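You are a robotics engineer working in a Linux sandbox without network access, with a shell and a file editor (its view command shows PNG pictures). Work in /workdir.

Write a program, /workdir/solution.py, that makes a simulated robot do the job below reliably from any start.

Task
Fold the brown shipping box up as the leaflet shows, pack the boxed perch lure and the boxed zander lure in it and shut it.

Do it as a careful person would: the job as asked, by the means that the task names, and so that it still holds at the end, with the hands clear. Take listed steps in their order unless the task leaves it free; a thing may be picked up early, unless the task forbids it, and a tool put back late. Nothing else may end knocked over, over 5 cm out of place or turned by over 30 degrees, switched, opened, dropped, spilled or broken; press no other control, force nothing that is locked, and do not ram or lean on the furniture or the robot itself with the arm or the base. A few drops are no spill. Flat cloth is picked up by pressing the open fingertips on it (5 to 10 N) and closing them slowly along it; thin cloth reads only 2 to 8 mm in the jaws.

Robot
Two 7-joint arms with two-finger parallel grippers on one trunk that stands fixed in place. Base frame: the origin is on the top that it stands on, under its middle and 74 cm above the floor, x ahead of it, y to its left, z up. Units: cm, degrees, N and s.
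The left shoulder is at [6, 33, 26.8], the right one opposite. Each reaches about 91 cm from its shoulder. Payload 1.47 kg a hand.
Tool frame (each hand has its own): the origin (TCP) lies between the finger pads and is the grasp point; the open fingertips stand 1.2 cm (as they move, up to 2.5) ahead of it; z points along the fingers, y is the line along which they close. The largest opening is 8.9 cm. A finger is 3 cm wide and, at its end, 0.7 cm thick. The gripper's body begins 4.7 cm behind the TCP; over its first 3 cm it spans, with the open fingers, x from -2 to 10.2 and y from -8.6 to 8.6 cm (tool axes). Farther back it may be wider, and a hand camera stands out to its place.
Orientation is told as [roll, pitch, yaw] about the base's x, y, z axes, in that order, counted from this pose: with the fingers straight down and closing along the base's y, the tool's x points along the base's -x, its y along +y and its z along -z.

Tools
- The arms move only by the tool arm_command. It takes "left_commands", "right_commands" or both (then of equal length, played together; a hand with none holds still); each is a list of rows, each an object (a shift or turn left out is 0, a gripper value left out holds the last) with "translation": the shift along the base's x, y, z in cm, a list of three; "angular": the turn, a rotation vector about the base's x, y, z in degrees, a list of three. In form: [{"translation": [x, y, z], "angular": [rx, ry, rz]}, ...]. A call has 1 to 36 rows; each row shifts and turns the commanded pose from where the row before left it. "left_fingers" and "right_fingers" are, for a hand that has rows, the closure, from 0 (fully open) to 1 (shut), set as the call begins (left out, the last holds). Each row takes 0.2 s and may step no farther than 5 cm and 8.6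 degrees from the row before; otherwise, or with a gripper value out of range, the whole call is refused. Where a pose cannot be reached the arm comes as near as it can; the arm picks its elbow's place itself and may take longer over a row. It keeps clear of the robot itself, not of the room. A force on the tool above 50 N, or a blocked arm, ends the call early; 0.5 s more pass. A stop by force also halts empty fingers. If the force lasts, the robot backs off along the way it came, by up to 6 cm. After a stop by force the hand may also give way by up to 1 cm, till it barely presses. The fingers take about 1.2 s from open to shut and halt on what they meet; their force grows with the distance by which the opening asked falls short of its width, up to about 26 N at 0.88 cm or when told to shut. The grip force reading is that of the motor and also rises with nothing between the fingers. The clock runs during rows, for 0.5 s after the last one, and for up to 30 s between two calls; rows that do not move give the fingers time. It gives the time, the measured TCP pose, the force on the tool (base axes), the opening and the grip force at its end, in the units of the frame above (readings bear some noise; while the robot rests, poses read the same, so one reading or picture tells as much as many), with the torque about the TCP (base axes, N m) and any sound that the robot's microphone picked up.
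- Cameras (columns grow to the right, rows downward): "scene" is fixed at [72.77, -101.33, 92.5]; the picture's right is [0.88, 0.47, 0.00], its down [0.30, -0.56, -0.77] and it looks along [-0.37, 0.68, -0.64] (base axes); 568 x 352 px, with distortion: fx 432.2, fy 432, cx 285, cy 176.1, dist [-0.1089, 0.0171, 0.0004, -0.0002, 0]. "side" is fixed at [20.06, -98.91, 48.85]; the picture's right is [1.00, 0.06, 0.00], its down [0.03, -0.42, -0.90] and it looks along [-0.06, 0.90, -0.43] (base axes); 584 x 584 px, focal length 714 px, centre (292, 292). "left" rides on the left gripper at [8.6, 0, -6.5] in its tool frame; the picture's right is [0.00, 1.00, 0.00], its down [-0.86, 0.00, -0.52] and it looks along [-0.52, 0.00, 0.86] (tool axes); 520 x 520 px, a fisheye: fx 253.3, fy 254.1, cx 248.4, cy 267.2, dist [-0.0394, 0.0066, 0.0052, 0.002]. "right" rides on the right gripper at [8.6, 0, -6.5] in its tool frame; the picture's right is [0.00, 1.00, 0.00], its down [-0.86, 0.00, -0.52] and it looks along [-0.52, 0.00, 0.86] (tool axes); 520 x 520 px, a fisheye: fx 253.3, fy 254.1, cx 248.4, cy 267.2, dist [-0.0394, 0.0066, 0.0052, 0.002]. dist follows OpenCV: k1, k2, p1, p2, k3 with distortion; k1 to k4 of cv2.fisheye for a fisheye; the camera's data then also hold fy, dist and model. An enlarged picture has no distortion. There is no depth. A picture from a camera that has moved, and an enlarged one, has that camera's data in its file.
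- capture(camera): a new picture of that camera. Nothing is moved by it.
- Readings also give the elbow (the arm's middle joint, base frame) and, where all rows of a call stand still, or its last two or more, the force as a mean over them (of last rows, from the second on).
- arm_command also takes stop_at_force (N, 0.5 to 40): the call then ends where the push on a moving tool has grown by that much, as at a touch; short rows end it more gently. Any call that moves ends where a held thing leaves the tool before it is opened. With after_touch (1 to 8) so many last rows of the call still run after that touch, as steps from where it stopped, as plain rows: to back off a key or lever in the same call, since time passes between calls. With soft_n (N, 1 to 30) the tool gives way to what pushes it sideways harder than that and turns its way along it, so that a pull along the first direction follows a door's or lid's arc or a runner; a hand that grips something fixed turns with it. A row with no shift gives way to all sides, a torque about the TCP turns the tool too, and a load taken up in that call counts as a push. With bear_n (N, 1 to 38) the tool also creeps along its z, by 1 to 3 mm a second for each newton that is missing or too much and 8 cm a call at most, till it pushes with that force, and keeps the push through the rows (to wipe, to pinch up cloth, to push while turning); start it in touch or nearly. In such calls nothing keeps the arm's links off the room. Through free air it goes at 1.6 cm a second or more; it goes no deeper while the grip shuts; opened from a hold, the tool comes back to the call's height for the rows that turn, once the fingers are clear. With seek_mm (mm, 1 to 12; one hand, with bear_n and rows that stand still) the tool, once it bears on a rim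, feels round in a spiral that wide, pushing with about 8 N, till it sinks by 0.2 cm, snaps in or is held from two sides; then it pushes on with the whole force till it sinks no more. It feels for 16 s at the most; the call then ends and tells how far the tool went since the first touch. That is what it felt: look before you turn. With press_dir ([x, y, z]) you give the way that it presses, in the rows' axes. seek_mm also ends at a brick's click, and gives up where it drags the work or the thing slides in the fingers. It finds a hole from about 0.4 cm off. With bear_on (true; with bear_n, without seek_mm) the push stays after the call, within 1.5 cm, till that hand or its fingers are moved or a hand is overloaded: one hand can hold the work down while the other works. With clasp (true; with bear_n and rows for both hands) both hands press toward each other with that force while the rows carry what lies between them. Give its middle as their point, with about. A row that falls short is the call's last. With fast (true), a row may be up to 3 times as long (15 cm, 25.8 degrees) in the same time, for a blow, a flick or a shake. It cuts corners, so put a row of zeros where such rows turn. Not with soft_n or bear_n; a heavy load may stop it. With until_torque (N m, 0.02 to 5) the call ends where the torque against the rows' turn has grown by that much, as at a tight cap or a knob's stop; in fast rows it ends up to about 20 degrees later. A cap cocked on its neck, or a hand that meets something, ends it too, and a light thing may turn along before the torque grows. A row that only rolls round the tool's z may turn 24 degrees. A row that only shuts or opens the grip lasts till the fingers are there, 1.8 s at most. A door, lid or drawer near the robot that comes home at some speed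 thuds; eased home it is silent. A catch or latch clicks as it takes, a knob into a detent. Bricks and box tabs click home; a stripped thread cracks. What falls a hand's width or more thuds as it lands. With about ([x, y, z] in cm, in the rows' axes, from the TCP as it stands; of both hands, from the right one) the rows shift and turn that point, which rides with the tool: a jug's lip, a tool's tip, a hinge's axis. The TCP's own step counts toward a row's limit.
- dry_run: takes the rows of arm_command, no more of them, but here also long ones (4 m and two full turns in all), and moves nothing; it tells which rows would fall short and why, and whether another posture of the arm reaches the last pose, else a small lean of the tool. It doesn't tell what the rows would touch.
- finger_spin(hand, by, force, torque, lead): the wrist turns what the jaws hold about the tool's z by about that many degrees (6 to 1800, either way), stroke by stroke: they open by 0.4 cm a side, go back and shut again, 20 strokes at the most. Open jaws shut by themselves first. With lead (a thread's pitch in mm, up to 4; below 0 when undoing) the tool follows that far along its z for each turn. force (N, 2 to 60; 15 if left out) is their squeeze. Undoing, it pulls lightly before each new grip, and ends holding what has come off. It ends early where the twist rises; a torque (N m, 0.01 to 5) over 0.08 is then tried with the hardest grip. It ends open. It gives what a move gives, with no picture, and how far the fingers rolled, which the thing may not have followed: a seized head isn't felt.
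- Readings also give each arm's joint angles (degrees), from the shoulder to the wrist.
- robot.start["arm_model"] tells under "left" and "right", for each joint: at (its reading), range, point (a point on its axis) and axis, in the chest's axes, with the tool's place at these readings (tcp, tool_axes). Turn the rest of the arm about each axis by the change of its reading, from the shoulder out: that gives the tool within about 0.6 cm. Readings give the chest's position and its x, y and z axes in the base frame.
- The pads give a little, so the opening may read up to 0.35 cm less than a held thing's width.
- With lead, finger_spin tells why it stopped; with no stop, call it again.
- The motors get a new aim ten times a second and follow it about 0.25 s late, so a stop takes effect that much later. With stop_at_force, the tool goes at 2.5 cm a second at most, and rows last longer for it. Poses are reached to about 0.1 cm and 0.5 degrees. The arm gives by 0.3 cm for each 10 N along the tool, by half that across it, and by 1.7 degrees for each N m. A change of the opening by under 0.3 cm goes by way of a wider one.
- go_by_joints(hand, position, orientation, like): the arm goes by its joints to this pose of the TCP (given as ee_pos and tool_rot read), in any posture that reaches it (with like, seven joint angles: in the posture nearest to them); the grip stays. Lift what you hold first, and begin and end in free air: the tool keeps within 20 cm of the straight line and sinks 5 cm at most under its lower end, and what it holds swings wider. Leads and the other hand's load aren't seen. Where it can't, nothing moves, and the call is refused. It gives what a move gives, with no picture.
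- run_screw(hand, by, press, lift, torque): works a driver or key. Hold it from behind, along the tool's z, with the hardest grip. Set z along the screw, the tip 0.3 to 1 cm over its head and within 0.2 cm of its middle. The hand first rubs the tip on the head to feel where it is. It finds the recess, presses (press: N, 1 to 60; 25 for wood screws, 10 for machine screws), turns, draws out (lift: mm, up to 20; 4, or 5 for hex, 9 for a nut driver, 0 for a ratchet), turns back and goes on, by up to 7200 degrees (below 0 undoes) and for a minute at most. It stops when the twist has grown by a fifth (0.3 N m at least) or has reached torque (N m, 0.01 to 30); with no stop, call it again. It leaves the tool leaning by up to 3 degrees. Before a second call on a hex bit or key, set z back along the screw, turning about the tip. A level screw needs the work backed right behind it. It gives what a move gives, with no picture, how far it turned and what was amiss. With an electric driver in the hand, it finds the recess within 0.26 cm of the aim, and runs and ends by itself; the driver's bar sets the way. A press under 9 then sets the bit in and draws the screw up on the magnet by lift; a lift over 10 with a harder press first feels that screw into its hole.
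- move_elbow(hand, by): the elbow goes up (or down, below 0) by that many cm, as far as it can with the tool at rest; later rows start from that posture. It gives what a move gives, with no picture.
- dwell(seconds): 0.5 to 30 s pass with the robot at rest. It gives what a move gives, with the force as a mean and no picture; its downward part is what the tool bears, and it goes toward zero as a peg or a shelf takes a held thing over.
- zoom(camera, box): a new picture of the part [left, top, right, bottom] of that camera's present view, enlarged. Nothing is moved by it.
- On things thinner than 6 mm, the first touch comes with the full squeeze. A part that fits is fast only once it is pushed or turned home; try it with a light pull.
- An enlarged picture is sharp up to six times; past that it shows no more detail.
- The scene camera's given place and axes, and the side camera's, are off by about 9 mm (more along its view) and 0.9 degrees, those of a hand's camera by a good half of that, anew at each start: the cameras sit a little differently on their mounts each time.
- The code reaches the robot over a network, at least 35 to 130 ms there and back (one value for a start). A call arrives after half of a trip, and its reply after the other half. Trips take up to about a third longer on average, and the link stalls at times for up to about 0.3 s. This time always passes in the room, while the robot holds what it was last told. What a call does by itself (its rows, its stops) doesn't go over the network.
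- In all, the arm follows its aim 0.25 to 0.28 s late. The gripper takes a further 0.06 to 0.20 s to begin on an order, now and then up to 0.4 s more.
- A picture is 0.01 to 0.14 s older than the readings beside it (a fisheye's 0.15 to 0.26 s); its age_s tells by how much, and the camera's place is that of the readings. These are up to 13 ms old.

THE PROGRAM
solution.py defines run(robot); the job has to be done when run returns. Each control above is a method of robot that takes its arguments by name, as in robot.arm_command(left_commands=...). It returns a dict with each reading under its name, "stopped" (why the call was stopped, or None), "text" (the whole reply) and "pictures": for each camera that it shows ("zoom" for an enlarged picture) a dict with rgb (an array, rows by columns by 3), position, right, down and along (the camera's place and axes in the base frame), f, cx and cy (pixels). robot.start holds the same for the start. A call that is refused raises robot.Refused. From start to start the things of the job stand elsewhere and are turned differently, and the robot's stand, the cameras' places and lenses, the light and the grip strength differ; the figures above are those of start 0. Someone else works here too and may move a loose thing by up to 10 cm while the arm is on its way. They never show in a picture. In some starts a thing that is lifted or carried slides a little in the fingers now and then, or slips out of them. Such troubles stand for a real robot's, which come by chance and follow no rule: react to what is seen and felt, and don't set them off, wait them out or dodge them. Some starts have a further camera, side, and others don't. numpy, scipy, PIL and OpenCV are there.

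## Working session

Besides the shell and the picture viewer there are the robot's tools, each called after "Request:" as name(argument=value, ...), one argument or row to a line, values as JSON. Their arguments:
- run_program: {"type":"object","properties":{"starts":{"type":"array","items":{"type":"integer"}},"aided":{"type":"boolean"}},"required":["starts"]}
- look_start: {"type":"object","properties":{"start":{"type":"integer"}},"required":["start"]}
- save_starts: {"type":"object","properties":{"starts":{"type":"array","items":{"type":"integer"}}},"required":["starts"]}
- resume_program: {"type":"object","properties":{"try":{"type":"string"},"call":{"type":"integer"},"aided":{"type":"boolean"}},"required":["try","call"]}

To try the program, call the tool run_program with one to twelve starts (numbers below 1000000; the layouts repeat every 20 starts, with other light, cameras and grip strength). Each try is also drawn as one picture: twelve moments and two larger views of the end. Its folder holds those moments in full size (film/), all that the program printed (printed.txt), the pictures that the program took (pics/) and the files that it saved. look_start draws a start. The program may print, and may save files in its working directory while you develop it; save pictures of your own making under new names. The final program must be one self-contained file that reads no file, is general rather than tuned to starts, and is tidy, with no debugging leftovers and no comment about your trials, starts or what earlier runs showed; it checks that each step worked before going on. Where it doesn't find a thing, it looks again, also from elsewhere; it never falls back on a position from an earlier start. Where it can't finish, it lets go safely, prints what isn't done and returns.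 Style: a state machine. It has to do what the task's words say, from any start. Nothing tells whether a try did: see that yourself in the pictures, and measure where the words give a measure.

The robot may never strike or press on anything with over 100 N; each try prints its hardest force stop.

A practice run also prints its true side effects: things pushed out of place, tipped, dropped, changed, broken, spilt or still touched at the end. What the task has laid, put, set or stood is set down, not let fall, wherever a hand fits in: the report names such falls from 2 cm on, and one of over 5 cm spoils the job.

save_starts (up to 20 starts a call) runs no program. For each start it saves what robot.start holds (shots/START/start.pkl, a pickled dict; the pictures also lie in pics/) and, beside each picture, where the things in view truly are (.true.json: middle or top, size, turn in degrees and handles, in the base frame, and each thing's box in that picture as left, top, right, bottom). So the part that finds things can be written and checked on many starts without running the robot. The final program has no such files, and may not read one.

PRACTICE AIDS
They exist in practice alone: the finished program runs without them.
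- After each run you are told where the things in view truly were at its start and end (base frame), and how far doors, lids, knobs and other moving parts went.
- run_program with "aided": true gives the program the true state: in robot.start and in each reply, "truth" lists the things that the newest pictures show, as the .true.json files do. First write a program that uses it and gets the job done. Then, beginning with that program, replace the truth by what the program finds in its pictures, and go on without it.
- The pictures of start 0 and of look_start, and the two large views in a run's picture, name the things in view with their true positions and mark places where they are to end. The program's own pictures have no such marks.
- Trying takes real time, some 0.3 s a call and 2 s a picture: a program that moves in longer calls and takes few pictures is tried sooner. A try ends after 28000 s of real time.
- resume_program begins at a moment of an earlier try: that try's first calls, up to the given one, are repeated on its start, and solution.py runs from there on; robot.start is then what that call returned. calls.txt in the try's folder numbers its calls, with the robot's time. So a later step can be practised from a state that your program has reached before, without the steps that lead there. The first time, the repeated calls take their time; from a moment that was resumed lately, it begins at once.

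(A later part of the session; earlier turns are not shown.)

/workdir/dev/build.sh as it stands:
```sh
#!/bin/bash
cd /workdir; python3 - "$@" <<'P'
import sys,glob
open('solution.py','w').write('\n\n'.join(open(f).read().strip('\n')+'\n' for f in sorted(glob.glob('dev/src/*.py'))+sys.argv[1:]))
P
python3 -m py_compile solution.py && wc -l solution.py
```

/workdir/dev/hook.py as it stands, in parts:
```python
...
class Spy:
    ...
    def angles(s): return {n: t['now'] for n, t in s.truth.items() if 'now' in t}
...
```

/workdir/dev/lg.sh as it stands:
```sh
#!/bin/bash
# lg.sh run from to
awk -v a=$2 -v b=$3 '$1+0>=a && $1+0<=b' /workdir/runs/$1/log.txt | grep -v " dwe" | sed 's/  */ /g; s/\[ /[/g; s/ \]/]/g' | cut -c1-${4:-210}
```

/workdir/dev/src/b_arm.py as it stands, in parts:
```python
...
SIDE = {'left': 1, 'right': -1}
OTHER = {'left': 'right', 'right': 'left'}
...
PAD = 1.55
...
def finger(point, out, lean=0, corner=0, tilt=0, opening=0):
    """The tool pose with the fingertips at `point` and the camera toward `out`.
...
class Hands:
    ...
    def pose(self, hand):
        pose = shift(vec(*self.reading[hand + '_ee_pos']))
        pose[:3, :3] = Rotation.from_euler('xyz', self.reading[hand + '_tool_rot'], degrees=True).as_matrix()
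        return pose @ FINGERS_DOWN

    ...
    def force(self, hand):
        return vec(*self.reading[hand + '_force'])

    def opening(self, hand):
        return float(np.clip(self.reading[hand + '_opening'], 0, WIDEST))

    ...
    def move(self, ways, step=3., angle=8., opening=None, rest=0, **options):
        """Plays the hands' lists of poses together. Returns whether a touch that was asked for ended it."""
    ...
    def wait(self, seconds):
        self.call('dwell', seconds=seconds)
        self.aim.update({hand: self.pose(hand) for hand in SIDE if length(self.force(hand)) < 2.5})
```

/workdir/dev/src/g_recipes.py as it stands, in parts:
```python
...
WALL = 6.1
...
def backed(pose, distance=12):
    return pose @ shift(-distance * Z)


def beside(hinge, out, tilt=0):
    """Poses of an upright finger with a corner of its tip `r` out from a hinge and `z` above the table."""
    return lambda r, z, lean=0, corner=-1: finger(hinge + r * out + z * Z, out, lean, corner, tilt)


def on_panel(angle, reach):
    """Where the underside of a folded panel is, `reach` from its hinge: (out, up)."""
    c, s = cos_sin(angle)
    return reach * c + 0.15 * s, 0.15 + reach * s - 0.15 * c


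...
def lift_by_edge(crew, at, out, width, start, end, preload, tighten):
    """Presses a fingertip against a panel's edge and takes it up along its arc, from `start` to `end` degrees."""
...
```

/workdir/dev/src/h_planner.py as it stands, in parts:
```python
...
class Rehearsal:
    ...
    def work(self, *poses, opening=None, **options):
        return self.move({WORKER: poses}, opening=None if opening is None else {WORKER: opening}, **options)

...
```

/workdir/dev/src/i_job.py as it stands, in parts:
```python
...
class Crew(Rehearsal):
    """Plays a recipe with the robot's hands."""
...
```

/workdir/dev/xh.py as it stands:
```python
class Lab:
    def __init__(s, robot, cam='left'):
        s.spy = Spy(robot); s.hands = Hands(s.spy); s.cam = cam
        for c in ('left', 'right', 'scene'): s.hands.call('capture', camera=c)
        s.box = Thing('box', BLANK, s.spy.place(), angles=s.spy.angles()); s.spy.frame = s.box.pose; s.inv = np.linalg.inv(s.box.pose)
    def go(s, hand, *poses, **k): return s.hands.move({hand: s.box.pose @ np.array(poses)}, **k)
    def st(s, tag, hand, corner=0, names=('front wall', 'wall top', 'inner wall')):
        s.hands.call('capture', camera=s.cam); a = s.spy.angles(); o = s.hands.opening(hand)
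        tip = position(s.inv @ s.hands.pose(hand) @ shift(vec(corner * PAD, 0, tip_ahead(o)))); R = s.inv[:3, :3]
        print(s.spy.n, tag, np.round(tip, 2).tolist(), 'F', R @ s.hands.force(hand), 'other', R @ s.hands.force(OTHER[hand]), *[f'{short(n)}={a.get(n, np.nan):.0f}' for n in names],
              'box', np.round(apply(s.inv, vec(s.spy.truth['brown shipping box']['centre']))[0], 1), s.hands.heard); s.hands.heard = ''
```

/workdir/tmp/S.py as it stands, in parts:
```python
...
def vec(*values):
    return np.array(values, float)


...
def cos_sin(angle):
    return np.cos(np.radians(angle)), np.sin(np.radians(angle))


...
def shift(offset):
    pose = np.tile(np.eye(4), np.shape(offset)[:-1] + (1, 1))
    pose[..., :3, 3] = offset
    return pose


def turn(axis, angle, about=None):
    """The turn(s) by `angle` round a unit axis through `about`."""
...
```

```bash
cd /workdir; sed -n 1,110p dev/src/h_planner.py; cat dev/src/d_things.py
```

```text
# ---------------------------------------------------------------- planning

# The room that a plan leaves, in cm: the least that is reckoned with, what a flipped wrist counts as, and what is liked.
ENOUGH, FLIPPED, ROOMY = 0.7, 1.2, 1.25


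class Rehearsal:
    """A crew that only notes the poses that a recipe goes through and the spots that need the table under them."""

    def __init__(self, thing):
        self.thing, self.moments, self.spots = thing, [], []

    def angle(self, panel):
        return self.thing.angles.get(panel, 0)

    def begin(self, *poses, opening=0, helper_opening=0):
        self.moments, self.openings = [np.array(poses)], (opening, helper_opening if len(poses) > 1 else WIDEST)

    def move(self, ways, **_):
        self.moments += side_by_side([ways.get(role, [pose]) for role, pose in zip((WORKER, HELPER), self.moments[-1])])

    def work(self, *poses, opening=None, **options):
        return self.move({WORKER: poses}, opening=None if opening is None else {WORKER: opening}, **options)

    def lower(self, role, pose):
        if self.move({role: [pose]}, step=1, stop_at_force=6):
            raise Setback('a hand met something on its way down')

    def hold(self, pose, force):
        self.lower(HELPER, backed(pose, 0.9))
        self.land(HELPER, pose, force)
        self.stands_on(pose)

    def land(self, role, pose, force):
        self.move({role: [pose]})

    def pinch(self, pose, thinnest, thickest):
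        self.work(pose, opening=0, rest=4)

    def let_up(self, pose):
        self.move({HELPER: [backed(pose)]})

    def stands_on(self, pose):
        self.spots.append(position(backed(pose, -tip_ahead(0))))

    def wait(self, seconds):
        pass

    def push(self, direction):
        return np.inf

    def shortfall(self):
        return np.zeros(3)


def rehearse(recipe, thing):
    rehearsal = Rehearsal(thing)
    recipe(rehearsal)
    rehearsal.moments = thinned(filled_in(rehearsal.moments * (1 + (len(rehearsal.moments) == 1)), 2, 6), 2, 6)
    return rehearsal


@dataclass
class Plan:
    """A recipe with its hands (worker first) and, for each, the posture, pose and opening to begin with."""
    recipe: object
    hands: tuple
    joints: tuple
    poses: tuple
    openings: tuple
    ways: np.ndarray
    score: float


class Planner:
    """Finds hands and postures for a recipe, and places where the box leaves room for the next steps."""
    STYLES = vec((0, 1), (18, 1), (36, 1), (12, -1), (36, -1))

    def __init__(self, hands, room):
        self.hands, self.room = hands, room
        self.posts = np.minimum(stand_distance(MAP), stand_distance(MAP + 10 * Z))
        self.failed, self.shunned = [], []
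        self.places, self.known = None, {}

    def lay_grid(self, yaw):
        """The places that the box may be brought to; what is found out about them is kept."""
        self.places, self.known = block(range(3, 46, 3), range(-27, 28, 3), yaw + np.arange(0, 360, 10)), {}

    def arm_room(self, hand, joints, picking=False):
        balls = arm_balls(hand, joints)
        gaps = self.room.distance(balls, picking & (np.arange(len(BALLS)) >= len(BALLS) - 2)) - RADIUS
        rooms = [joint_room(joints), own_room(balls), gaps[..., 1:].min(-1)]
        if picking:
            jaws = jaw_balls(tool_pose(hand, joints), WIDEST)
            rooms += [np.minimum(stand_distance(jaws) - 1.5, self.room.to_box(jaws) - 2.5).min(-1),
                      (self.room.to_box(balls) - RADIUS - 1).min(-1)]
        return np.min(rooms, 0), balls

    def support(self, poses, spots):
        return (-on_map(self.room.off_table, apply(poses, vec(*spots))) - 2).min(-1) if spots else np.full(poses.shape[:-2], 9.)

    def parking(self, hand):
        """Postures out of the way, with the camera on the middle of the table."""
        spots = ((36, 29, 26, 0.5), (36, 33, 33, -1), (44, 32, 33, 0.5), (30, 33, 52, 0.5), (35, 22, 36, 2))
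        poses = np.array([finger(vec(x, y * SIDE[hand], z), unit(vec(ahead, SIDE[hand], 0))) for x, y, z, ahead in spots])
        joints = np.concatenate([joints_for(hand, poses, swivel, 1) for swivel in (15, 40)])
        return joints[self.arm_room(hand, joints)[0] > 0]

    def plans(self, recipe, thing, workers=tuple(SIDE), needed=0., loaded=None):
        """All plans for a recipe with the thing where it lies; `loaded` gives a lure carrier's postures before or after."""
# ---------------------------------------------------------------- the box and the lures

class Shape:
    """Flat convex panels, each given as (parent, outline) and hinged on its outline's first edge."""

    def __init__(self, panels, height, thickness):
        self.names = list(panels)
        self.parents = [self.names.index(parent or name) for name, (parent, _) in panels.items()]
        self.outlines = [vec(*[(x, y, height) for x, y in outline]) for _, outline in panels.values()]
        self.height, self.thickness = height, thickness
        self.inward = [self.inward_normals(outline) for outline in self.outlines]
        self.rims = [self.spaced(outline, 1.5)[0] for outline in self.outlines]
        marks = [self.edge_marks(i) for i in range(len(panels))]
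        self.marks, self.tangents, self.hinged = (np.concatenate(part) for part in zip(*marks))
        self.owner = np.repeat(np.arange(len(panels)), [len(part[0]) for part in marks])

    @staticmethod
    def inward_normals(outline):
        normals = unit(np.cross(Z, np.roll(outline, -1, 0) - outline))
        return normals * np.sign(dot(normals, outline.mean(0) - outline))[:, None]

    @staticmethod
    def spaced(outline, gap, phase=0.):
        """Points along an outline, with the direction and the number of their edge."""
        edges = np.roll(outline, -1, 0) - outline
        counts = np.maximum(np.round(length(edges) / gap), 1).astype(int)
        edge = np.repeat(np.arange(len(outline)), counts)
        shares = np.concatenate([(np.arange(n) + phase) / n for n in counts])
        return outline[edge] + shares[:, None] * edges[edge], unit(edges)[edge], edge

    def edge_marks(self, i):
        points, tangents, edge = self.spaced(self.outlines[i], 0.8, 0.5)
        keep = np.ones(len(points), bool)
        for child, parent in enumerate(self.parents):
            if parent == i != child:
                keep &= segment_distance(points, *self.outlines[child][:2]) > 0.2
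        return points[keep], tangents[keep], (edge[keep] == 0) & (i > 0)

    def frames(self, angles):
        """Each panel's pose, for points given as on the flat blank."""
        frames = [np.eye(4)]
        for i, name in enumerate(self.names[1:], 1):
            fold = turn(np.cross(self.inward[i][0], Z), angles[name], self.outlines[i][0]) if angles.get(name) else np.eye(4)
            frames.append(frames[self.parents[i]] @ fold)
        return np.array(frames)

    def covers(self, i, points, margin=0.):
        return (dot(points[..., None, :] - self.outlines[i], self.inward[i]) > -margin).all(-1)

    def surface(self, angles, gap=2.5):
        """Points spread over all panels, and the panel of each."""
        points, owners = [], []
        for i, frame in enumerate(self.frames(angles)):
            low, high = self.outlines[i].min(0), self.outlines[i].max(0)
            grid = block(*[np.linspace(low[k] + 0.3, high[k] - 0.3, round((high - low)[k] / gap) + 1) for k in (0, 1)], low[2:])
            points.append(apply(frame, grid[self.covers(i, grid)]))
            owners += [i] * len(points[-1])
        return np.concatenate(points), np.array(owners)


def band(half_width, near, far):
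    return [(-half_width, near), (half_width, near), (half_width, far), (-half_width, far)]


def mirrored(outline, across, along=1):
    return [(x * across, y * along) for x, y in outline]


ACROSS = {'right': 1, 'left': -1}
ALONG = {'front': -1, 'back': 1}
BLANK = Shape({
    'floor': (None, band(9.4, -6.65, 6.65)),
    **{f'{side} side': ('floor', mirrored([(9.4, -6.3), (9.4, 6.3), (15.5, 6.3), (15.5, -6.3)], u))
       for side, u in ACROSS.items()},
    **{f'{side} {end} ear': (f'{side} side',
                             mirrored([(9.7, 6.3), (15.4, 6.3), (15.4, 10.8), (14.55, 12.25), (9.7, 12.25)], u, v))
       for side, u in ACROSS.items() for end, v in ALONG.items()},
    'front wall': ('floor', band(9.5, -6.65, -12.75)),
    'wall top': ('front wall', band(9.1, -12.75, -13.45)),
    'inner wall': ('wall top', [(-9.1, -13.45), (9.1, -13.45), (8.85, -19.45), (-8.85, -19.45)]),
    'back wall': ('floor', band(9.5, 6.65, 12.75)),
    'lid': ('back wall', band(8.97, 12.75, 25.05)),
    'flap': ('lid', [(-8.3, 25.05), (8.3, 25.05), (7.3, 30.3), (-7.3, 30.3)]),
    **{f'{side} wing': ('lid', mirrored([(8.97, 24.3), (8.97, 13.35), (10.2, 13.6), (11.5, 14.6), (12.8, 16.2), (13.7, 17.8),
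                                         (14.25, 19.5), (14.25, 22.2)], u)) for side, u in ACROSS.items()},
}, height=0.15, thickness=0.3)

# A lure lies in a clear case on a coloured card; the card is what the cameras see.
CASE = vec(14.5, 4.8, 2)
CARD = Shape({'card': (None, band(7.2, -2.35, 2.35))}, height=0.3, thickness=0)
BOARD = Shape({'board': (None, band(9.5, -13.5, 13.5))}, height=0.5, thickness=1)
BOARD_TOP = 0.9


@dataclass
class Thing:
    """Where a thing lies (x, y, yaw), on what height, how far its panels are folded, and what may hide it."""
    name: str
    shape: Shape
    place: np.ndarray = None
    level: float = 0.
    angles: dict = field(default_factory=dict)
    behind: 'Thing' = None

    @property
    def pose(self):
        return shift(self.level * Z) @ placed(self.place)

    def frames(self):
        return self.pose @ self.shape.frames(self.angles)

    def footprint(self, margin=0.):
        """The map cells under the thing."""
        return ndimage.distance_transform_edt(~cells_at(apply(self.pose, self.shape.surface(self.angles, 0.6)[0]))) <= margin

    def share_inside(self):
        """How much of a card lies within the walls of the box."""
        if self.behind is None:
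            return 0
        points = apply(np.linalg.inv(self.behind.pose) @ self.pose, block(range(-7, 8), range(-2, 3), [0]))
        return (np.abs(points[:, :2]) < (9.6, 6.8)).all(1).mean()

    def changed(self, place=None, **angles):
        return replace(self, place=self.place if place is None else place, angles={**self.angles, **angles})
```

```bash
cd /workdir; ls runs/071_start1000 start0/ start0/pics; sed -n 270,330p runs/071_start1000/calls.txt | cut -c1-220; cat runs/072*/printed.txt | head -30
```

```text
runs/071_start1000:
calls.txt
film
film.png
pics
printed.txt
solution.py

start0/:
pics

start0/pics:
000_left.json
000_left.png
000_right.json
000_right.png
000_scene.json
000_scene.png
000_side.json
000_side.png
270 541.5 s arm_command
271 543.7 s arm_command
272 544.9 s arm_command
273 552.7 s arm_command
274 554.3 s arm_command
275 558.1 s arm_command
276 565.9 s arm_command
277 567.7 s arm_command
278 572.2 s dwell
279 575.8 s arm_command
280 577.4 s arm_command
281 578.8 s arm_command
282 579.9 s dwell
283 580.0 s capture
284 580.1 s capture
285 585.3 s go_by_joints
286 587.3 s go_by_joints
287 588.2 s go_by_joints
288 590.6 s arm_command
289 590.7 s dry_run
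290 591.8 s dwell
291 591.8 s capture
292 591.9 s capture
293 593.0 s arm_command
294 598.0 s arm_command
295 600.1 s arm_command
296 601.5 s arm_command
297 603.7 s arm_command
298 604.8 s dwell
299 604.9 s capture
300 608.3 s arm_command
301 615.0 s arm_command
302 617.2 s arm_command
303 619.6 s arm_command
304 621.2 s arm_command
305 622.6 s arm_command
306 624.6 s arm_command
307 627.1 s arm_command
308 628.3 s arm_command
309 629.7 s arm_command
310 632.5 s arm_command
311 633.6 s arm_command
312 634.7 s dwell
313 634.8 s capture
314 634.9 s capture
315 643.8 s go_by_joints
316 646.2 s go_by_joints
317 649.1 s arm_command
318 650.1 s dwell
319 650.2 s capture
320 650.3 s capture
321 657.8 s arm_command
322 659.7 s go_by_joints
323 662.7 s go_by_joints
324 662.8 s dry_run
325 663.9 s dwell
326 664.0 s capture
327 664.0 s capture
328 665.1 s arm_command
329 670.1 s arm_command
330 672.0 s arm_command
right way 1.0 u 2.5 box [ 33.2 -24.3  10. ] {'back wall': 0.1, 'left back ear': 87.7, 'right back ear': 85.8, 'inner wall': 43.2, 'wall top': 37.9, 'left side': 85.2, 'right side': 86.1, 'front wall': 49.0, 'right front ear': 87.6, 'lid': -0.1, 'left front ear': 86.5, 'left wing': 0.3}
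start offset from true [-0.2  0.4  0. ]
4 start o4.49 g0.1 [2.31, -10.6, 12.52] F [-0.   0.5  0.6] other [-2.1  7.8 24.2] fw=49 wt=38 iw=43 box [0.  0.  0.1] 
6 down o4.49 g0.1 [2.49, -10.96, 5.84] F [ 0.6 -0.   0.5] other [-2.1  6.5 22.8] fw=49 wt=39 iw=44 box [0.  0.  0.1] 
8 in o4.52 g0.6 [2.48, -5.43, 5.85] F [-1.2 -1.5  1.1] other [-1.5  6.5 22. ] fw=85 wt=40 iw=46 box [0.  0.  0.1] 
10 upright o4.52 g1.2 [2.51, -4.76, 1.6] F [ 0.7 -0.2 -0.2] other [-3.4  5.9 21.9] fw=88 wt=59 iw=85 box [0.  0.  0.1] 
12 low o4.52 g1.5 [2.42, -6.28, 0.7] F [ 1.9  4.8 -2.9] other [-0.9  2.7 21.5] fw=89 wt=60 iw=100 box [-0.  -0.2  0.2] 
14 pinch o0.94 g28.0 [2.4, -6.64, 0.53] F [-0.8 -4.9 -0.4] other [-0.8  2.1 21.1] fw=90 wt=65 iw=115 box [-0.1 -0.3  0.2] 
16 wait o0.94 g27.8 [2.41, -6.62, 0.53] F [ 2.5 -4.5 -0.2] other [-0.6  2.8 21.7] fw=90 wt=65 iw=115 box [-0.1 -0.3  0.2] 
19 let up o0.91 g28.3 [2.48, -6.42, 0.58] F [ 0.4  1.  -0.1] other [-0.3 -0.2  0.4] fw=90 wt=65 iw=115 box [-0.  -0.1  0.3] 
21 load o0.91 g27.7 [2.59, -6.43, 0.38] F [-2.  -1.3  8.7] other [ 0.5  0.4 -0.1] fw=90 wt=65 iw=115 box [ 0.1 -0.1  0.2] 
23 open o3.10 g1.0 [2.57, -6.42, 0.42] F [-0.5  0.4  0.9] other [ 0.1  1.  -0.4] fw=89 wt=57 iw=102 box [ 0.1 -1.   0.2] 
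25 up o3.10 g1.3 [2.44, -6.39, 8.03] F [ 0.4 -0.9  0.7] other [ 0.2 -0.  -0.5] fw=89 wt=56 iw=103 box [ 0.1 -1.2  6. ] 
27 shut o0.91 g27.2 [2.39, -6.39, 6.94] F [-0.1 -0.5 -1.1] other [ 0.1 -0.6 -0.1] fw=90 wt=63 iw=117 box [-0.  -0.1  5.9] 
29 press o0.91 g27.9 [2.49, -6.4, 5.77] F [ 0.7  0.3 -0.8] other [ 0.4  0.1 -0.7] fw=90 wt=63 iw=116 box [0.  0.  4.8] 
31 end o0.91 g27.6 [2.41, -6.41, 12.9] F [ 0.4  0.7 -3.7] other [-0.2  0.1  2.6] fw=90 wt=63 iw=117 box [-0.  -0.1 11.8] 
```

```bash
cd /workdir; grep -n "PLAY roll_front\|PLAY lock_front" runs/069_start8[035]/log.txt; n=$(grep "PLAY roll_front" runs/069_start80/log.txt | head -1 | awk '{print $1}'); dev/lg.sh 069_start80 $n $((n+75)) 170
```

```text
runs/069_start80/log.txt:266:254   514 PLAY roll_front roll the front wall over [1] right .. at [ 33.  -24.1 369.9] score 5.0 cpu 42
runs/069_start80/log.txt:296:282   584 PLAY lock_front lock the front wall [0] right .. at [ 33.1 -24.3 370. ] score 6.1 cpu 45
runs/069_start83/log.txt:253:241   502 PLAY roll_front roll the front wall over [1] right .. at [ 33.  -24.2 370.5] score 5.1 cpu 40
runs/069_start83/log.txt:284:270   575 PLAY lock_front lock the front wall [0] right .. at [ 33.2 -24.1 370.6] score 6.2 cpu 43
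254 514 look32 [32.9 -24.1 10.] lbe=87 lfe=86 ls=85 rbe=86 rfe=87 rs=88 
254 514 track box moved [-0. -0.1 -0.1] error [0.1 -0. -0.1] 0.0 quality 0.96 244 
254 514 PLAY roll_front roll the front wall over [1] right .. at [33. -24.1 369.9] score 5.0 cpu 42
255 517 arm l* tip[12.8 55.7 33.] F[-0.2 -0.6 -0.5] o0.0 r* tip[9.3 0. 14.1] F[-0.7 -0.2 -0.2] o0.0 
256 521 go_ r* tip[1. -22.5 10.] F[-0.1 0.1 0.1] o0.0 q[114 20 -136 151 20 46 42] dq6 
257 527 go_ l* tip[-1. 8.1 11.6] F[0.1 0.7 0.5] o0.0 q[-66 -17 128 126 39 30 -137] dq3 
261 528 look33 [32.9 -24.1 10.] lbe=87 lfe=86 ls=85 rbe=86 rfe=87 rs=88 
261 528 track box moved [-0.2 0.1 0.] error [-0.1 0.1 -0.1] 0.0 quality 0.96 232 
262 530 arm l* tip[-1.2 8.1 11.6] F[0.7 0.2 0.] o0.0 r* tip[0.9 -22.4 10.] F[0.4 0.3 0.6] o0.0 
263 535 arm stop_at_force=6 l* tip[-1.2 4.4 1.1] F[0.1 -0.4 0.3] o0.0 
264 536 arm stop_at_force=2 l* tip[-1.2 4.2 0.5] F[0.3 -0.1 0.5] o0.0 (touch)
265 539 arm bear_n=34 l* tip[-1. 3.9 0.3] F[-5.6 11.6 34.] o0.0 
267 540 look34 [33.1 -24.5 10.] lbe=87 lfe=86 ls=85 rbe=86 rfe=87 rs=88 
267 540 track box moved [0.2 -0.3 0.] error [-0. 0.1 -0.] 0.0 quality 0.89 62 
268 544 arm stop_at_force=6 l tip[-1. 3.7 0.3] F[-4.5 10.6 34.6] o0.0 r* tip[1. -21.9 0.5] F[-0.4 -0.6 0.3] o0.0 
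269 547 arm stop_at_force=2 l tip[-0.9 3.7 0.3] F[-4.6 8.6 33.7] o0.0 r* tip[0.9 -22. 0.] F[-0.1 -0.5 0.5] o0.0 (touch)
270 549 arm l tip[-0.9 3.7 0.3] F[-4.5 7.6 32.9] o0.0 r* tip[1. -21.3 0.1] F[-2.6 -10.7 -0.5] o0.0 
271 557 arm l tip[-0.9 3.7 0.3] F[-3.7 8.1 31.8] o0.0 r* tip[1.1 -17. 9.3] F[-0.2 -3.7 2.2] o0.0 
272 558 arm l tip[-0.9 3.7 0.3] F[-4. 8.2 32.8] o0.0 r* tip[1.1 -15.6 10.3] F[-0.2 -2.7 1.] o0.0 
273 562 arm l tip[-0.9 3.6 0.3] F[-3.1 8.4 32.] o0.0 r* tip[1. -8.5 10.1] F[0.6 -1.7 3.2] o0.0 
274 570 arm l tip[-0.9 3.6 0.3] F[-3.4 6.5 32.3] o0.0 r* tip[1. -1. 4.4] F[0.9 -0.4 4.3] o0.0 
275 572 arm l tip[-0.9 3.6 0.3] F[-4.4 8.8 34.2] o0.0 r* tip[1. -1.7 2.2] F[-1.4 0.8 2.6] o0.0 
277 580 arm l tip[-0.9 3.5 0.3] F[-3. 6.4 32.3] o0.0 r* tip[0.9 -5.8 12.8] F[0.3 -0.1 -0.2] o0.0 
278 581 arm bear_n=5 l* tip[-1. 4. 0.4] F[1.2 -1.2 5.6] o0.0 
279 583 arm l* tip[-1.2 8.3 11.] F[-0.1 -0.1 -0.4] o0.0 
282 584 look35 [33.1 -24.4 10.] fw=50 iw=23 lbe=87 lfe=87 ls=85 rbe=85 rfe=87 rs=88 wt=57 
282 584 track box moved [-0. 0. -0.1] error [-0.1 0.2 -0.2] 0.0 quality 0.87 283 
282 584 measure fw 49/50 wt 48/57 iw 49/23 lead 48 OFF
282 584 PLAY lock_front lock the front wall [0] right .. at [33.1 -24.3 370.] score 6.1 cpu 45
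283 590 go_ r* tip[6.8 -22.2 8.7] F[-0.5 0.1 0.3] o0.0 q[28 9 -64 135 46 62 -14] dq3 
284 592 go_ r* tip[2.5 -10.9 12.4] F[-0.1 0. 0.7] o0.0 q[-8 -2 -20 139 33 75 -56] dq20 
285 592 go_ l* tip[-1.1 9.1 11.4] F[0.2 0.1 0.3] o0.0 q[-65 -15 126 128 42 27 -140] dq0 
286 594 arm r* tip[2.5 -11. 12.4] F[0.6 -0.4 0.3] o4.5 
290 596 look36 [33.1 -24.4 10.] fw=50 iw=23 lbe=87 lfe=87 ls=85 rbe=85 rfe=87 rs=88 wt=57 
290 596 track box moved [-0.1 -0. -0.3] error [-0.1 0.1 -0.2] 0.0 quality 0.97 321 
291 597 arm l* tip[-1. 9.1 11.5] F[0.2 0.3 -0.2] o0.0 r* tip[2.4 -11. 12.6] F[-0.7 -0.2 -0.9] o4.5 
292 602 arm stop_at_force=6 l* tip[-1. 4.9 1.1] F[0.1 -1.3 0.2] o0.0 
293 604 arm stop_at_force=2 l* tip[-1. 4.6 0.5] F[0.2 0.2 0.9] o0.0 (touch)
294 606 arm bear_n=22 l* tip[-0.9 4.5 0.3] F[-2.9 6.2 21.2] o0.0 
296 607 look37 [33.2 -24.6 10.] fw=50 iw=23 lbe=87 lfe=87 ls=85 rbe=85 rfe=87 rs=88 wt=57 
296 607 track box moved [0.3 -0.4 -0.1] error [0.1 -0.1 -0.2] 0.0 quality 0.94 126 
297 611 arm stop_at_force=6 l tip[-0.8 4.4 0.3] F[-2.3 5.3 20.6] o0.0 r* tip[2.5 -11.2 5.7] F[0.5 -0.9 -0.1] o4.5 
298 618 arm l tip[-0.8 4.3 0.3] F[-3.1 4.5 22.] o0.0 r* tip[2.6 -5.1 1.6] F[-0.3 -1.2 2.4] o4.6 
299 620 arm l tip[-0.8 4.3 0.3] F[-2.5 4.4 21.8] o0.0 r* tip[2.6 -6.6 0.7] F[0.3 3.2 0.8] o4.5 
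300 622 arm l tip[-0.8 4. 0.3] F[-1.4 0.6 23.4] o0.0 r* tip[2.5 -6.8 0.8] F[-2.3 -5.4 5.7] o1.7 
302 626 arm bear_n=5 l* tip[-0.8 4.4 0.4] F[0.6 -0.2 6.7] o0.0 r tip[2.6 -6.8 0.7] F[-0.6 -2.1 1.6] o0.9 
303 627 arm l* tip[-1. 9.1 10.9] F[-0.6 0. 0.] o0.0 r tip[2.6 -6.7 0.8] F[0.8 0.7 2.4] o0.9 
304 629 arm r* tip[2.6 -6.7 0.7] F[-5.6 0.6 22.] o0.9 
305 632 arm r* tip[2.6 -6.7 0.8] F[-0.7 -0.4 -0.2] o3.0 
306 633 arm r* tip[2.5 -6.6 7.9] F[0.2 0.2 -0.4] o3.0 
307 634 arm r* tip[2.5 -6.6 7.] F[-0.8 -0.3 0.3] o0.0 
308 637 arm r* tip[2.7 -6.6 6.4] F[-6.2 0.6 16.2] o0.0 click, click 
309 638 arm r* tip[2.6 -6.7 13.] F[1. -0.3 0.8] o0.0 
312 640 look38 [33.3 -24.6 10.] fw=90 iw=97 lbe=87 lfe=90 ls=89 rbe=85 rfe=90 rs=90 wt=83 
312 640 track box moved [0. -0. 0.1] error [-0.1 0. -0.1] 0.0 quality 0.89 339 
312 640 measure fw 88/90 wt 82/83 iw 98/97 lead 32
312 640 PLAY crease crease the right wing [4] left .. at [33.3 -24.5 370.1] score 6.6 cpu 49
313 647 go_ l* tip[17.3 20.8 10.2] F[0.8 0.1 0.2] o0.0 q[-95 -18 130 122 39 40 19] dq5 
314 650 go_ r* tip[0.5 18.8 9.6] F[-0.1 -0.1 -0.6] o0.0 q[87 10 -69 142 60 73 -101] dq5 
315 651 go_ r* tip[-3. 15.3 5.3] F[0.4 -0.8 0.3] o0.0 q[125 31 -97 148 61 72 -103] dq1 
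316 652 go_ r* tip[-2.5 17. 12.] F[-0.4 -0.4 -0.3] o0.0 q[156 54 -120 154 63 72 -105] dq2 
320 654 look39 [33.3 -24.6 10.] fw=90 iw=97 lbe=87 lfe=90 ls=89 rbe=85 rfe=90 rs=90 wt=83 
320 654 track box moved [0.1 -0. -0.2] error [0.1 0.1 -0.] 0.0 quality 0.95 239 
321 655 arm l* tip[17.4 20.8 10.2] F[0.5 -0.7 -0.1] o0.0 r* tip[-2.5 17.1 11.9] F[-0.6 -0.5 -0.5] o0.0 
322 660 arm stop_at_force=6 r* tip[-2.5 19.8 1.1] F[0.9 0.5 -0.2] o0.0 
323 662 arm stop_at_force=2 r* tip[-2.5 20. 0.7] F[-0.3 0.6 1.5] o0.0 (touch)
324 664 arm bear_n=26 r* tip[-2.5 20. 0.6] F[-9.7 -1.9 26.] o0.0 
326 665 look40 [33.3 -24.6 10.] fw=90 iw=97 lbe=87 lfe=90 ls=89 rbe=85 rfe=90 rs=90 wt=83 
326 665 track box moved [-0.1 -0.1 0.] error [-0. -0. 0.1] 0.0 quality 0.93 131 
327 670 arm stop_at_force=6 l* tip[16.7 20.8 0.7] F[-0.1 0.8 -0.1] o0.0 r tip[-2.5 20. 0.6] F[-9. -1.2 26.4] o0.0 
328 673 arm stop_at_force=2 l* tip[16.7 20.8 -0.7] F[-0.1 -0.4 -1.6] o0.0 r tip[-2.5 20. 0.6] F[-9.6 -2.9 24.9] o0.0 
329 675 arm l* tip[15.8 20.8 -0.7] F[1.7 -1.1 -0.7] o0.0 r tip[-2.5 20. 0.6] F[-9.1 -1.9 25.3] o0.0 
```

```bash
cd /workdir; sed -n 245,277p runs/071_start1000/calls.txt | tr '\n' ';' | cut -c1-1500; echo; cat runs/071_start1004/printed.txt | head -40; awk '{print $1,$2,$4}' runs/071_start1004/calls.txt | sed -n 230,400p | sed 's/arm_command/a/; s/go_by_joints/J/; s/capture/C/; s/dwell/w/; s/dry_run/DRY/' | tr '\n' ';'; cat dev/xadj.py; ls -la --time-style=full-iso runs/072*/ runs/073*/ | grep -E "solution|printed"
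```

```text
245 490.1 s capture;246 491.1 s arm_command;247 495.3 s arm_command;248 497.7 s arm_command;249 502.7 s arm_command;250 504.7 s arm_command;251 506.1 s arm_command;252 507.1 s dwell;253 507.2 s capture;254 507.3 s capture;255 510.7 s arm_command;256 514.7 s go_by_joints;257 520.6 s go_by_joints;258 520.6 s dry_run;259 521.7 s dwell;260 521.8 s capture;261 521.9 s capture;262 522.9 s arm_command;263 528.0 s arm_command;264 530.0 s arm_command;265 531.4 s arm_command;266 533.6 s arm_command;267 534.7 s dwell;268 534.8 s capture;269 539.3 s arm_command;270 541.5 s arm_command;271 543.7 s arm_command;272 544.9 s arm_command;273 552.7 s arm_command;274 554.3 s arm_command;275 558.1 s arm_command;276 565.9 s arm_command;277 567.7 s arm_command;

Done: raise the right side.
Done: raise the left side.
Done: fold the right front ear in.
Done: fold the left front ear in.
Done: fold the left back ear in.
Done: fold the right back ear in.
Done: roll the front wall over.
Setback: the jaws did not close on what they should.
Not done yet: lock the front wall.
Done: roll the front wall over.
Setback: the right or left arm cannot go there.
Not done yet: lock the front wall.
Setback: the right arm ran into something.
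Not done yet: lock the front wall.
Setback: stopped (left hand): the held thing left the tool; the commanded pose is now the measured one.
Not done yet: lock the front wall.
Cannot go on: there is no place for the box where the arms can do the next step.
Not done: roll the front wall over; lock the front wall; crease the right wing; crease the left wing; crease the flap; raise the back wall; pack the perch lure; pack the zander lure; shut the lid.
230 464.2 w;231 464.3 C;232 468.8 a;233 471.0 a;234 473.2 a;235 474.4 a;236 482.2 a;237 483.8 a;238 487.6 a;239 495.4 a;240 497.2 a;241 501.8 w;242 505.4 a;243 506.9 a;244 508.4 a;245 509.4 w;246 509.5 C;247 509.6 C;248 517.0 J;249 523.5 J;250 525.9 a;251 525.9 DRY;252 527.0 w;253 527.1 C;254 527.2 C;255 528.2 a;256 533.3 a;257 535.3 a;258 536.7 a;259 538.9 a;260 540.0 w;261 540.0 C;262 543.4 a;263 548.0 a;264 550.2 a;265 552.8 a;266 558.4 a;267 559.5 w;268 561.4 a;269 563.6 a;270 566.8 a;271 567.9 w;272 568.0 C;273 568.1 C;274 573.3 a;275 576.1 J;276 577.0 J;277 577.1 DRY;278 578.2 w;279 578.3 C;280 578.4 C;281 579.4 a;282 584.4 a;283 586.4 a;284 587.9 a;285 590.0 a;286 591.1 w;287 591.2 C;288 595.6 a;289 598.0 a;290 600.1 a;291 601.3 a;292 609.1 a;293 610.3 a;294 614.1 a;295 621.9 a;296 623.7 a;297 628.3 w;298 631.9 a;299 633.5 a;300 635.0 a;301 636.1 w;302 636.2 C;303 636.2 C;304 641.9 J;305 642.7 J;306 644.9 a;307 645.0 DRY;308 646.0 w;309 646.1 C;310 646.2 C;311 647.2 a;312 652.3 a;313 654.2 a;314 655.6 a;315 657.8 a;316 658.8 w;317 658.9 C;318 662.5 a;319 669.1 a;320 670.2 a;321 672.4 a;322 674.8 a;323 676.4 a;324 677.9 a;325 679.9 a;326 682.5 a;327 684.2 a;328 685.7 a;329 688.5 a;330 689.7 a;331 690.8 w;332 690.9 C;333 691.0 C;334 699.9 J;335 702.2 J;336 705.0 a;337 706.1 w;338 707.2 w;339 707.2 C;340 707.3 C;341 714.6 a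;342 716.4 J;343 720.0 J;344 720.1 DRY;345 721.2 w;346 721.3 C;347 721.4 C;348 722.4 a;349 727.5 a;350 729.4 a;351 730.8 a;352 732.9 a;353 734.0 w;354 734.1 C;355 737.5 a;356 744.3 a;357 746.5 a;358 749.1 a;359 750.6 a;360 752.2 a;361 754.2 a;362 756.6 a;363 758.4 a;364 759.8 a;365 762.6 a;366 763.9 a;367 765.1 w;368 765.2 C;369 765.3 C;370 773.0 J;371 775.5 J;372 776.5 w;373 778.5 a;374 779.5 a;375 780.8 a;376 781.9 w;377 782.0 C;378 782.1 C;379 789.1 J;380 790.5 J;381 793.9 J;382 796.9 a;383 798.0 w;384 798.1 C;385 798.2 C;386 805.2 a;387 807.0 J;388 809.3 J;389 813.2 J;390 813.3 DRY;391 814.4 w;392 814.4 C;393 814.5 C;394 816.4 a;395 821.4 a;396 823.3 a;397 824.7 a;398 826.8 a;399 827.9 w;400 828.0 C;def ADJUST(job):
    p = job.planner; plan, relocation, report = p.plan, p.relocation, job.report; job.stages = job.stages[:2]
    p.plan = lambda step, box, needed=0.: None if 'side' in step.name and not handles(box) else plan(step, box, needed)
    p.relocation = lambda stages, box, needed: None if 'side' in stages[0][0].name and not handles(box) else relocation(stages, box, needed)
    def my_report(step):
        report(step)
        if job.is_done(step):
            job.report = report; p.failed += [(f'raise the {s} side', job.box.place, 8) for s in ACROSS] * 2
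    job.report = my_report
LIMIT = 12
-rw-r--r--   1 agent agent    2020 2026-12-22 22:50:10.933211688 +0000 printed.txt
-rw-r--r--   1 agent agent  121332 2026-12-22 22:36:55.511020746 +0000 solution.py
-rw-r--r--   1 agent agent   1614 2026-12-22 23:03:34.865245596 +0000 printed.txt
-rw-r--r--   1 agent agent 121198 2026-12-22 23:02:06.818102606 +0000 solution.py
```

```bash
cd /workdir; cat > dev/x7.py <<'E'
def run(robot):
    L = Lab(robot); H = L.hands; w = max(SIDE, key=H.opening); h = OTHER[w]; L.cam = h
    P = L.inv @ H.pose(w); way = np.sign(P[0, 0]); u = 2.5 * np.sign(P[0, 3]); H.shut[w] = False
    def st(tag): L.st(f'{tag} o{H.opening(w):.2f} g{H.reading[w + "_gripper_force"]}', w)
    at = beside(vec(1, -6.65, 0), -Y)
    def rolling(angle):
        reach = np.interp(angle, (0, 45, 90, 120, 150), (4, 3.2, 4.2, 5, 5.75))
        lean = np.interp(angle, (0, 45, 90, 120, 150), (0, 0, 30, 27, 13))
        c, s = cos_sin(angle)
        gap = 0.15 + PAD * abs(cos_sin(lean + angle - 90)[1])
        return at(-0.7 - reach * s + gap * c, 6.25 + reach * c + gap * s, lean, corner=0)
    L.go(w, shift(vec(0, -4, 2)) @ P, opening={w: 0}); L.go(w, at(7, 12), at(7, 5), step=2)
    L.go(w, at(3, 5.2), at(0.3, 5.5), step=0.6, rest=2); st('upright')
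    L.go(w, at(0.1, 6.4), at(-0.3, 6.9), step=0.3, rest=2); st('corner')
    L.go(w, at(-1.4, 6.9), step=0.3, rest=2); st('over')
    L.go(w, at(-1.6, 6.4), step=0.15, rest=2); st('iron 6.4')
    L.go(w, at(-1.7, 6.0), step=0.15, rest=4); st('iron 6.0')
    L.go(w, at(-1.7, 5.8, -8), step=0.15, angle=2, rest=4); st('iron lean')
    H.wait(3); st('wait')
    L.go(w, at(-1.8, 6.5), rolling(90), step=0.5, angle=4); st('90')
    L.go(w, *map(rolling, np.linspace(90, 150, 9)), step=0.5, angle=4); H.wait(4); st('150')
    L.go(w, *map(rolling, (135, 120, 105, 90)), at(-1, 13, 10, corner=0), step=1); H.wait(4); st('free')
    def astride(r, z, lean):
        tip = vec(u, -6.65 - r, z); return turn(X, lean, tip) @ finger(tip + 2.25 * Y, way * X, opening=4.5)
    def at(z): return finger(vec(u, -6.3, z), way * X)
    r = 2 + WALL * cos_sin(L.spy.angles()['front wall'])[0]
    L.go(w, astride(r + 2, 14, 20), astride(r, 11, 42), opening={w: 4.5})
    L.go(w, astride(r, 4.3, 42), step=1, stop_at_force=6)
    L.go(w, astride(0.3, 4.3, 42), astride(0.3, 3.6, 28), astride(0.3, 1.5, 0), step=0.4, angle=3)
    L.go(w, at(0.7), step=0.3, rest=2); st('low')
    L.go(w, at(0.7), opening={w: 0}, rest=4); st('pinch')
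    H.wait(3); st('wait')
    H.move({h: [H.aim[h]]}, bear_n=5, press_dir=[0, 0, -1], rest=4)
    hover = backed(L.inv @ H.aim[h], 0.7); L.go(h, hover); st('let up')
    L.go(w, at(0), step=0.15, rest=2); st('load')
    L.go(w, at(0), opening={w: 3}, rest=4); st('open')
    L.go(w, at(8)); st('up')
    L.go(w, at(7), opening={w: 0}, rest=3); st('shut')
    L.go(w, at(5.8), step=0.15, rest=3); st('press')
    L.go(w, at(13)); st('end')
E
dev/build.sh dev/hook.py dev/xh.py dev/x7.py
```

```text
2363 solution.py
```

Request:
resume_program(
  try="071_start1000",
  call=299,
  aided=true,
)

```text
start 1000: the program ran to its end; ended at 684 s after 51 calls; force stops 0; side effects: lure box front is still touched; lure box inner is still touched; lure box back is still touched; picture: runs/074_start1000/film.png
truly, at the start (base frame, cm): brown shipping box middle [17.8, -16.6, 0.2], turned 180.0 degrees; boxed perch lure middle [24.7, 21.2, 1.9], turned 1.0 degrees; brown shipping box inside top [17.8, -16.7, 0.3], turned 180.0 degrees; boxed zander lure middle [24.5, 29.8, 1.9], turned 1.0 degrees; brown shipping box left side middle [30.2, -16.6, 0.2], turned to -0.0 degrees (shut 90.0, open 0.0); brown shipping box left front ear middle [30.3, -7.3, 0.2], turned to -0.0 degrees (shut 90.0, open 0.0); order board middle [24.6, 29.0, 0.6], turned 1.0 degrees; brown shipping box left back ear middle [30.2, -25.9, 0.2], turned to 0.0 degrees (shut 90.0, open 0.0); boxed roach lure middle [24.4, 38.4, 1.9], turned 1.0 degrees; brown shipping box front wall middle [17.8, -6.8, 0.2], turned to -0.0 degrees (shut 90.0, open 0.0); brown shipping box left lid wing middle [28.9, -35.8, 0.2], turned to 0.0 degrees (shut 90.0, open 0.0); brown shipping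 box wall top middle [17.8, -3.5, 0.2], turned to 0.0 degrees (shut 90.0, open 0.0); brown shipping box inner wall middle [17.8, -0.1, 0.2], turned to 0.0 degrees (shut 90.0, open 0.0); brown shipping box back wall middle [17.8, -26.3, 0.2], turned to -0.0 degrees (shut 90.0, open 0.0); brown shipping box lid middle [17.7, -35.5, 0.2], turned to -0.0 degrees (shut 90.0, open 0.0)
truly, at the end (base frame, cm): brown shipping box middle [33.5, -27.4, 4.7], turned 9.0 degrees; boxed perch lure middle [24.7, 21.2, 1.9], turned 1.0 degrees; brown shipping box inside top [33.5, -27.2, 4.8], turned 9.0 degrees; boxed zander lure middle [24.5, 29.8, 1.9], turned 1.0 degrees; brown shipping box back wall middle [32.1, -18.6, 1.0], turned to 11.0 degrees (shut 90.0, open 0.0); brown shipping box wall top middle [34.0, -30.4, 13.4], turned to 22.4 degrees (shut 90.0, open 0.0); brown shipping box inner wall middle [34.0, -30.1, 10.6], turned to 131.5 degrees (shut 90.0, open 0.0); brown shipping box front wall middle [34.3, -31.9, 10.4], turned to 89.9 degrees (shut 90.0, open 0.0); brown shipping box left back ear middle [25.9, -21.4, 4.6], turned to 87.3 degrees (shut 90.0, open 0.0); brown shipping box right front ear middle [40.7, -30.6, 10.3], turned to 89.6 degrees (shut 90.0, open 0.0); brown shipping box right back ear middle [38.8, -19.1, 4.6], turned to 85.1 degrees (shut 90.0, open 0.0); brown shipping box lid middle [30.6, -9.6, 0.2], turned to 15.2 degrees (shut 90.0, open 0.0); brown shipping box left front ear middle [27.8, -32.7, 10.3], turned to 89.6 degrees (shut 90.0, open 0.0); brown shipping box right side middle [42.6, -24.5, 7.5], turned to 89.1 degrees (shut 90.0, open 0.0); brown shipping box left side middle [24.0, -27.6, 7.5], turned to 89.0 degrees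 (shut 90.0, open 0.0); brown shipping box left lid wing middle [19.5, -11.1, 0.2], turned to 0.4 degrees (shut 90.0, open 0.0)
truly, parts that move: brown shipping box left side turns from 90 (shut) to 0 (open) degrees: -0 at the start, -0 to 89.1 on the way, 89 at the end; brown shipping box left front ear turns from 90 (shut) to 0 (open) degrees: -0 at the start, -0 to 93.9 on the way, 89.6 at the end; brown shipping box left back ear turns from 90 (shut) to 0 (open) degrees: 0 at the start, 0 to 87.7 on the way, 87.3 at the end; brown shipping box front wall turns from 90 (shut) to 0 (open) degrees: -0 at the start, -0 to 90.4 on the way, 89.9 at the end; brown shipping box left lid wing turns from 90 (shut) to 0 (open) degrees: 0 at the start, 0 to 0.4 on the way, 0.4 at the end; brown shipping box wall top turns from 90 (shut) to 0 (open) degrees: 0 at the start, 0 to 69.2 on the way, 22.4 at the end; brown shipping box inner wall turns from 90 (shut) to 0 (open) degrees: 0 at the start, 0 to 131.5 on the way, 131.5 at the end; brown shipping box back wall turns from 90 (shut) to 0 (open) degrees: -0 at the start, -0 to 11 on the way, 11 at the end
7 upright o0.00 g21.6 [1.06, -8.55, 5.48] F [ 0.6 -1.7  1.2] other [-1.9  5.9 22.3] fw=88 wt=38 iw=43 box [-0.  -0.1  0.1] 
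9 corner o0.00 g22.5 [1.02, -7.92, 6.95] F [-0.2 -1.1  1.2] other [-1.7  4.8 21.4] fw=88 wt=38 iw=43 box [-0.  -0.1  0.1] 
11 over o0.00 g21.8 [0.97, -6.77, 7.03] F [ 0.5 -0.5  0.7] other [-2.4  4.9 21.8] fw=89 wt=41 iw=43 box [-0.  -0.1  0.1] 
13 iron 6.4 o0.00 g21.9 [1.0, -6.62, 6.77] F [-5.3 -0.9 11.1] other [-2.1  5.6 21.6] fw=89 wt=53 iw=46 box [-0.  -0.1  0.1] 
15 iron 6.0 o0.00 g21.8 [1.02, -6.48, 6.65] F [-7.   0.1 18.2] other [-1.7  3.5 21.9] fw=90 wt=61 iw=46 box [-0.  -0.1  0.1] 
17 iron lean o0.00 g22.4 [1.07, -6.47, 6.67] F [-5.7  1.1 16.1] other [-1.7  4.  19.9] fw=90 wt=64 iw=46 box [-0.  -0.1  0.1] 
19 wait o0.00 g22.2 [1.09, -6.46, 6.66] F [-5.6 -0.4 15.9] other [-1.   3.7 20.5] fw=90 wt=64 iw=46 box [ 0.1 -0.1  0.1] 
21 90 o0.00 g22.1 [1.02, -1.77, 7.19] F [-0.3  0.6  0.8] other [-1.5  2.8 20.8] fw=82 wt=50 iw=53 box [ 0.1 -0.1  0.1] 
24 150 o0.00 g21.5 [1.08, -1.66, 2.11] F [-0.8  1.8  0.1] other [-0.6  3.5 20.4] fw=88 wt=69 iw=80 box [ 0.1 -0.1  0.1] 
27 free o0.00 g21.1 [0.99, -5.67, 13.01] F [-0.8 -0.3 -0.4] other [-0.1  3.2 21.3] fw=51 wt=39 iw=46 box [ 0.1 -0.1  0.1] 
32 low o4.54 g1.0 [2.44, -6.23, 0.64] F [ 1.1  2.9 -1. ] other [ 0.2  1.9 20.9] fw=89 wt=60 iw=99 box [ 0.1 -0.2  0.1] 
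34 pinch o0.97 g27.9 [2.43, -6.65, 0.41] F [ 0.9 -5.2  0.8] other [-1.3  2.1 22.1] fw=90 wt=64 iw=116 box [ 0.  -0.3  0.2] 
36 wait o0.97 g28.2 [2.45, -6.62, 0.41] F [ 0.6 -5.5  0. ] other [-1.6  2.7 22.6] fw=90 wt=64 iw=116 box [ 0.1 -0.2  0.2] 
39 let up o0.97 g27.4 [2.6, -6.45, 0.53] F [ 0.1 -0.2 -0.1] other [0.  0.8 0.6] fw=90 wt=64 iw=116 box [ 0.2 -0.1  0.3] 
41 load o0.92 g28.2 [2.72, -6.43, 0.3] F [-3.2 -1.4 12.4] other [-0.1  0.  -0.1] fw=90 wt=64 iw=115 box [ 0.3 -0.1  0.2] 
43 open o3.06 g1.1 [2.73, -6.42, 0.34] F [-1.   0.7  1.4] other [-0.2  0.2  0.1] fw=89 wt=57 iw=102 box [ 0.3 -1.1  0.2] 
45 up o3.06 g3.6 [2.45, -6.48, 7.83] F [ 0.9 -1.3 -0.6] other [-0.4  1.1  1.5] fw=82 wt=41 iw=78 box [ 0.1 -1.3  1.4] 
47 shut o0.94 g27.7 [2.49, -6.45, 6.85] F [-1.2  0.9  0.5] other [-0.4  0.4  1.6] fw=90 wt=43 iw=126 box [-0.  -0.7  0.9] 
49 press o0.94 g27.5 [2.52, -6.46, 5.68] F [-0.  -0.1  0.2] other [-0.1  0.7  0. ] fw=90 wt=48 iw=124 box [-0.  -0.2  0.3] 
51 end o1.08 g28.1 [2.28, -6.28, 12.42] F [-0.4  4.3 -8.3] other [ 0.  -3.4 10.3] fw=90 wt=22 iw=132 box [-0.2 -3.1  4.7]
```

```bash
cd /workdir; cat > dev/x8.py <<'E'
MODE = 'old'
def run(robot):
    L = Lab(robot); H = L.hands; h = max(SIDE, key=lambda k: H.force(k)[2]); w = OTHER[h]; L.cam = h
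    P = L.inv @ H.pose(w); u = np.sign(P[0, 3])
    class J: hands = H
    class Pl: hands = (w, h)
    crew = Crew(J, Pl, L.box)
    def st(tag): L.st(f'{tag} o{H.opening(w):.2f}', w)
    at = beside(vec(u, -6.65, 0), -Y)
    def rolling(angle):
        reach = np.interp(angle, (0, 45, 90, 120, 150), (4, 3.2, 4.2, 5, 5.75))
        lean = np.interp(angle, (0, 45, 90, 120, 150), (0, 0, 30, 27, 13))
        c, s = cos_sin(angle)
        gap = 0.15 + PAD * abs(cos_sin(lean + angle - 90)[1])
        return at(-0.7 - reach * s + gap * c, 6.25 + reach * c + gap * s, lean, corner=0)
    st('start')
    lift_by_edge(crew, at, -Y, 12.8, 0, 55, preload=11, tighten=0.25); st('lifted')
    if MODE == 'old':
        crew.work(at(6.3, 9.8), at(4.5, 9.5), at(3, 10), at(0.1, 10), step=0.6, rest=2); st('upright')
        A = np.linspace(0, 150, 21)
        for part in np.split(A, [2, 4, 6, 8, 10, 12, 14, 16, 18]):
            crew.work(*map(rolling, part), step=0.5, angle=4); st(f'roll {part[-1]}')
    else:
        crew.work(at(6.3, 9.8), at(4.5, 9.5), at(2.5, 8.8), at(0.1, 8.6), step=0.6, rest=2); st('upright')
        for a in (15, 30, 50, 70, 90):
            r, z = on_panel(90 + a, 2.2)
            crew.work(at(r, 6.1 + z), step=0.3); st(f'iron {a}')
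        crew.work(at(-2.3, 5.9), step=0.15, rest=4); st('press')
        crew.work(at(-2.5, 6.3), rolling(90), step=0.5, angle=4); st('90')
        for part in np.split(np.linspace(97.5, 150, 8), [2, 4, 6]):
            crew.work(*map(rolling, part), step=0.5, angle=4); st(f'roll {part[-1]}')
    crew.wait(4); st('wait')
    crew.work(*map(rolling, (135, 120, 105, 90)), at(-1, 13, 10, corner=0), step=1); crew.wait(4); st('free')
    if MODE == 'old': return
    u, way = 2.5 * u, u
    def astride(r, z, lean):
        tip = vec(u, -6.65 - r, z); return turn(X, lean, tip) @ finger(tip + 2.25 * Y, way * X, opening=4.5)
    def at(z): return finger(vec(u, -6.3, z), way * X)
    r = 2 + WALL * cos_sin(L.spy.angles()['front wall'])[0]
    L.go(w, astride(r + 2, 14, 20), astride(r, 11, 42), opening={w: 4.5})
    L.go(w, astride(r, 4.3, 42), step=1, stop_at_force=6)
    L.go(w, astride(0.3, 4.3, 42), astride(0.3, 3.6, 28), astride(0.3, 1.5, 0), step=0.4, angle=3)
    L.go(w, at(0.7), step=0.3, rest=2); st('low')
    L.go(w, at(0.7), opening={w: 0}, rest=4); st('pinch')
    H.wait(3); st('wait')
    H.move({h: [H.aim[h]]}, bear_n=5, press_dir=[0, 0, -1], rest=4)
    hover = backed(L.inv @ H.aim[h], 0.7); L.go(h, hover); st('let up')
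    L.go(w, at(0), step=0.15, rest=2); st('load')
    L.go(w, at(0), opening={w: 3}, rest=4); st('open')
    L.go(w, at(8)); st('up')
    L.go(w, at(7), opening={w: 0}, rest=3); st('shut')
    if H.opening(w) > 0.5: return
    L.go(w, at(5.8), step=0.15, rest=3); st('press')
    L.go(w, at(13)); st('end')
E
dev/build.sh dev/hook.py dev/xh.py dev/x8.py
```

```text
2377 solution.py
```

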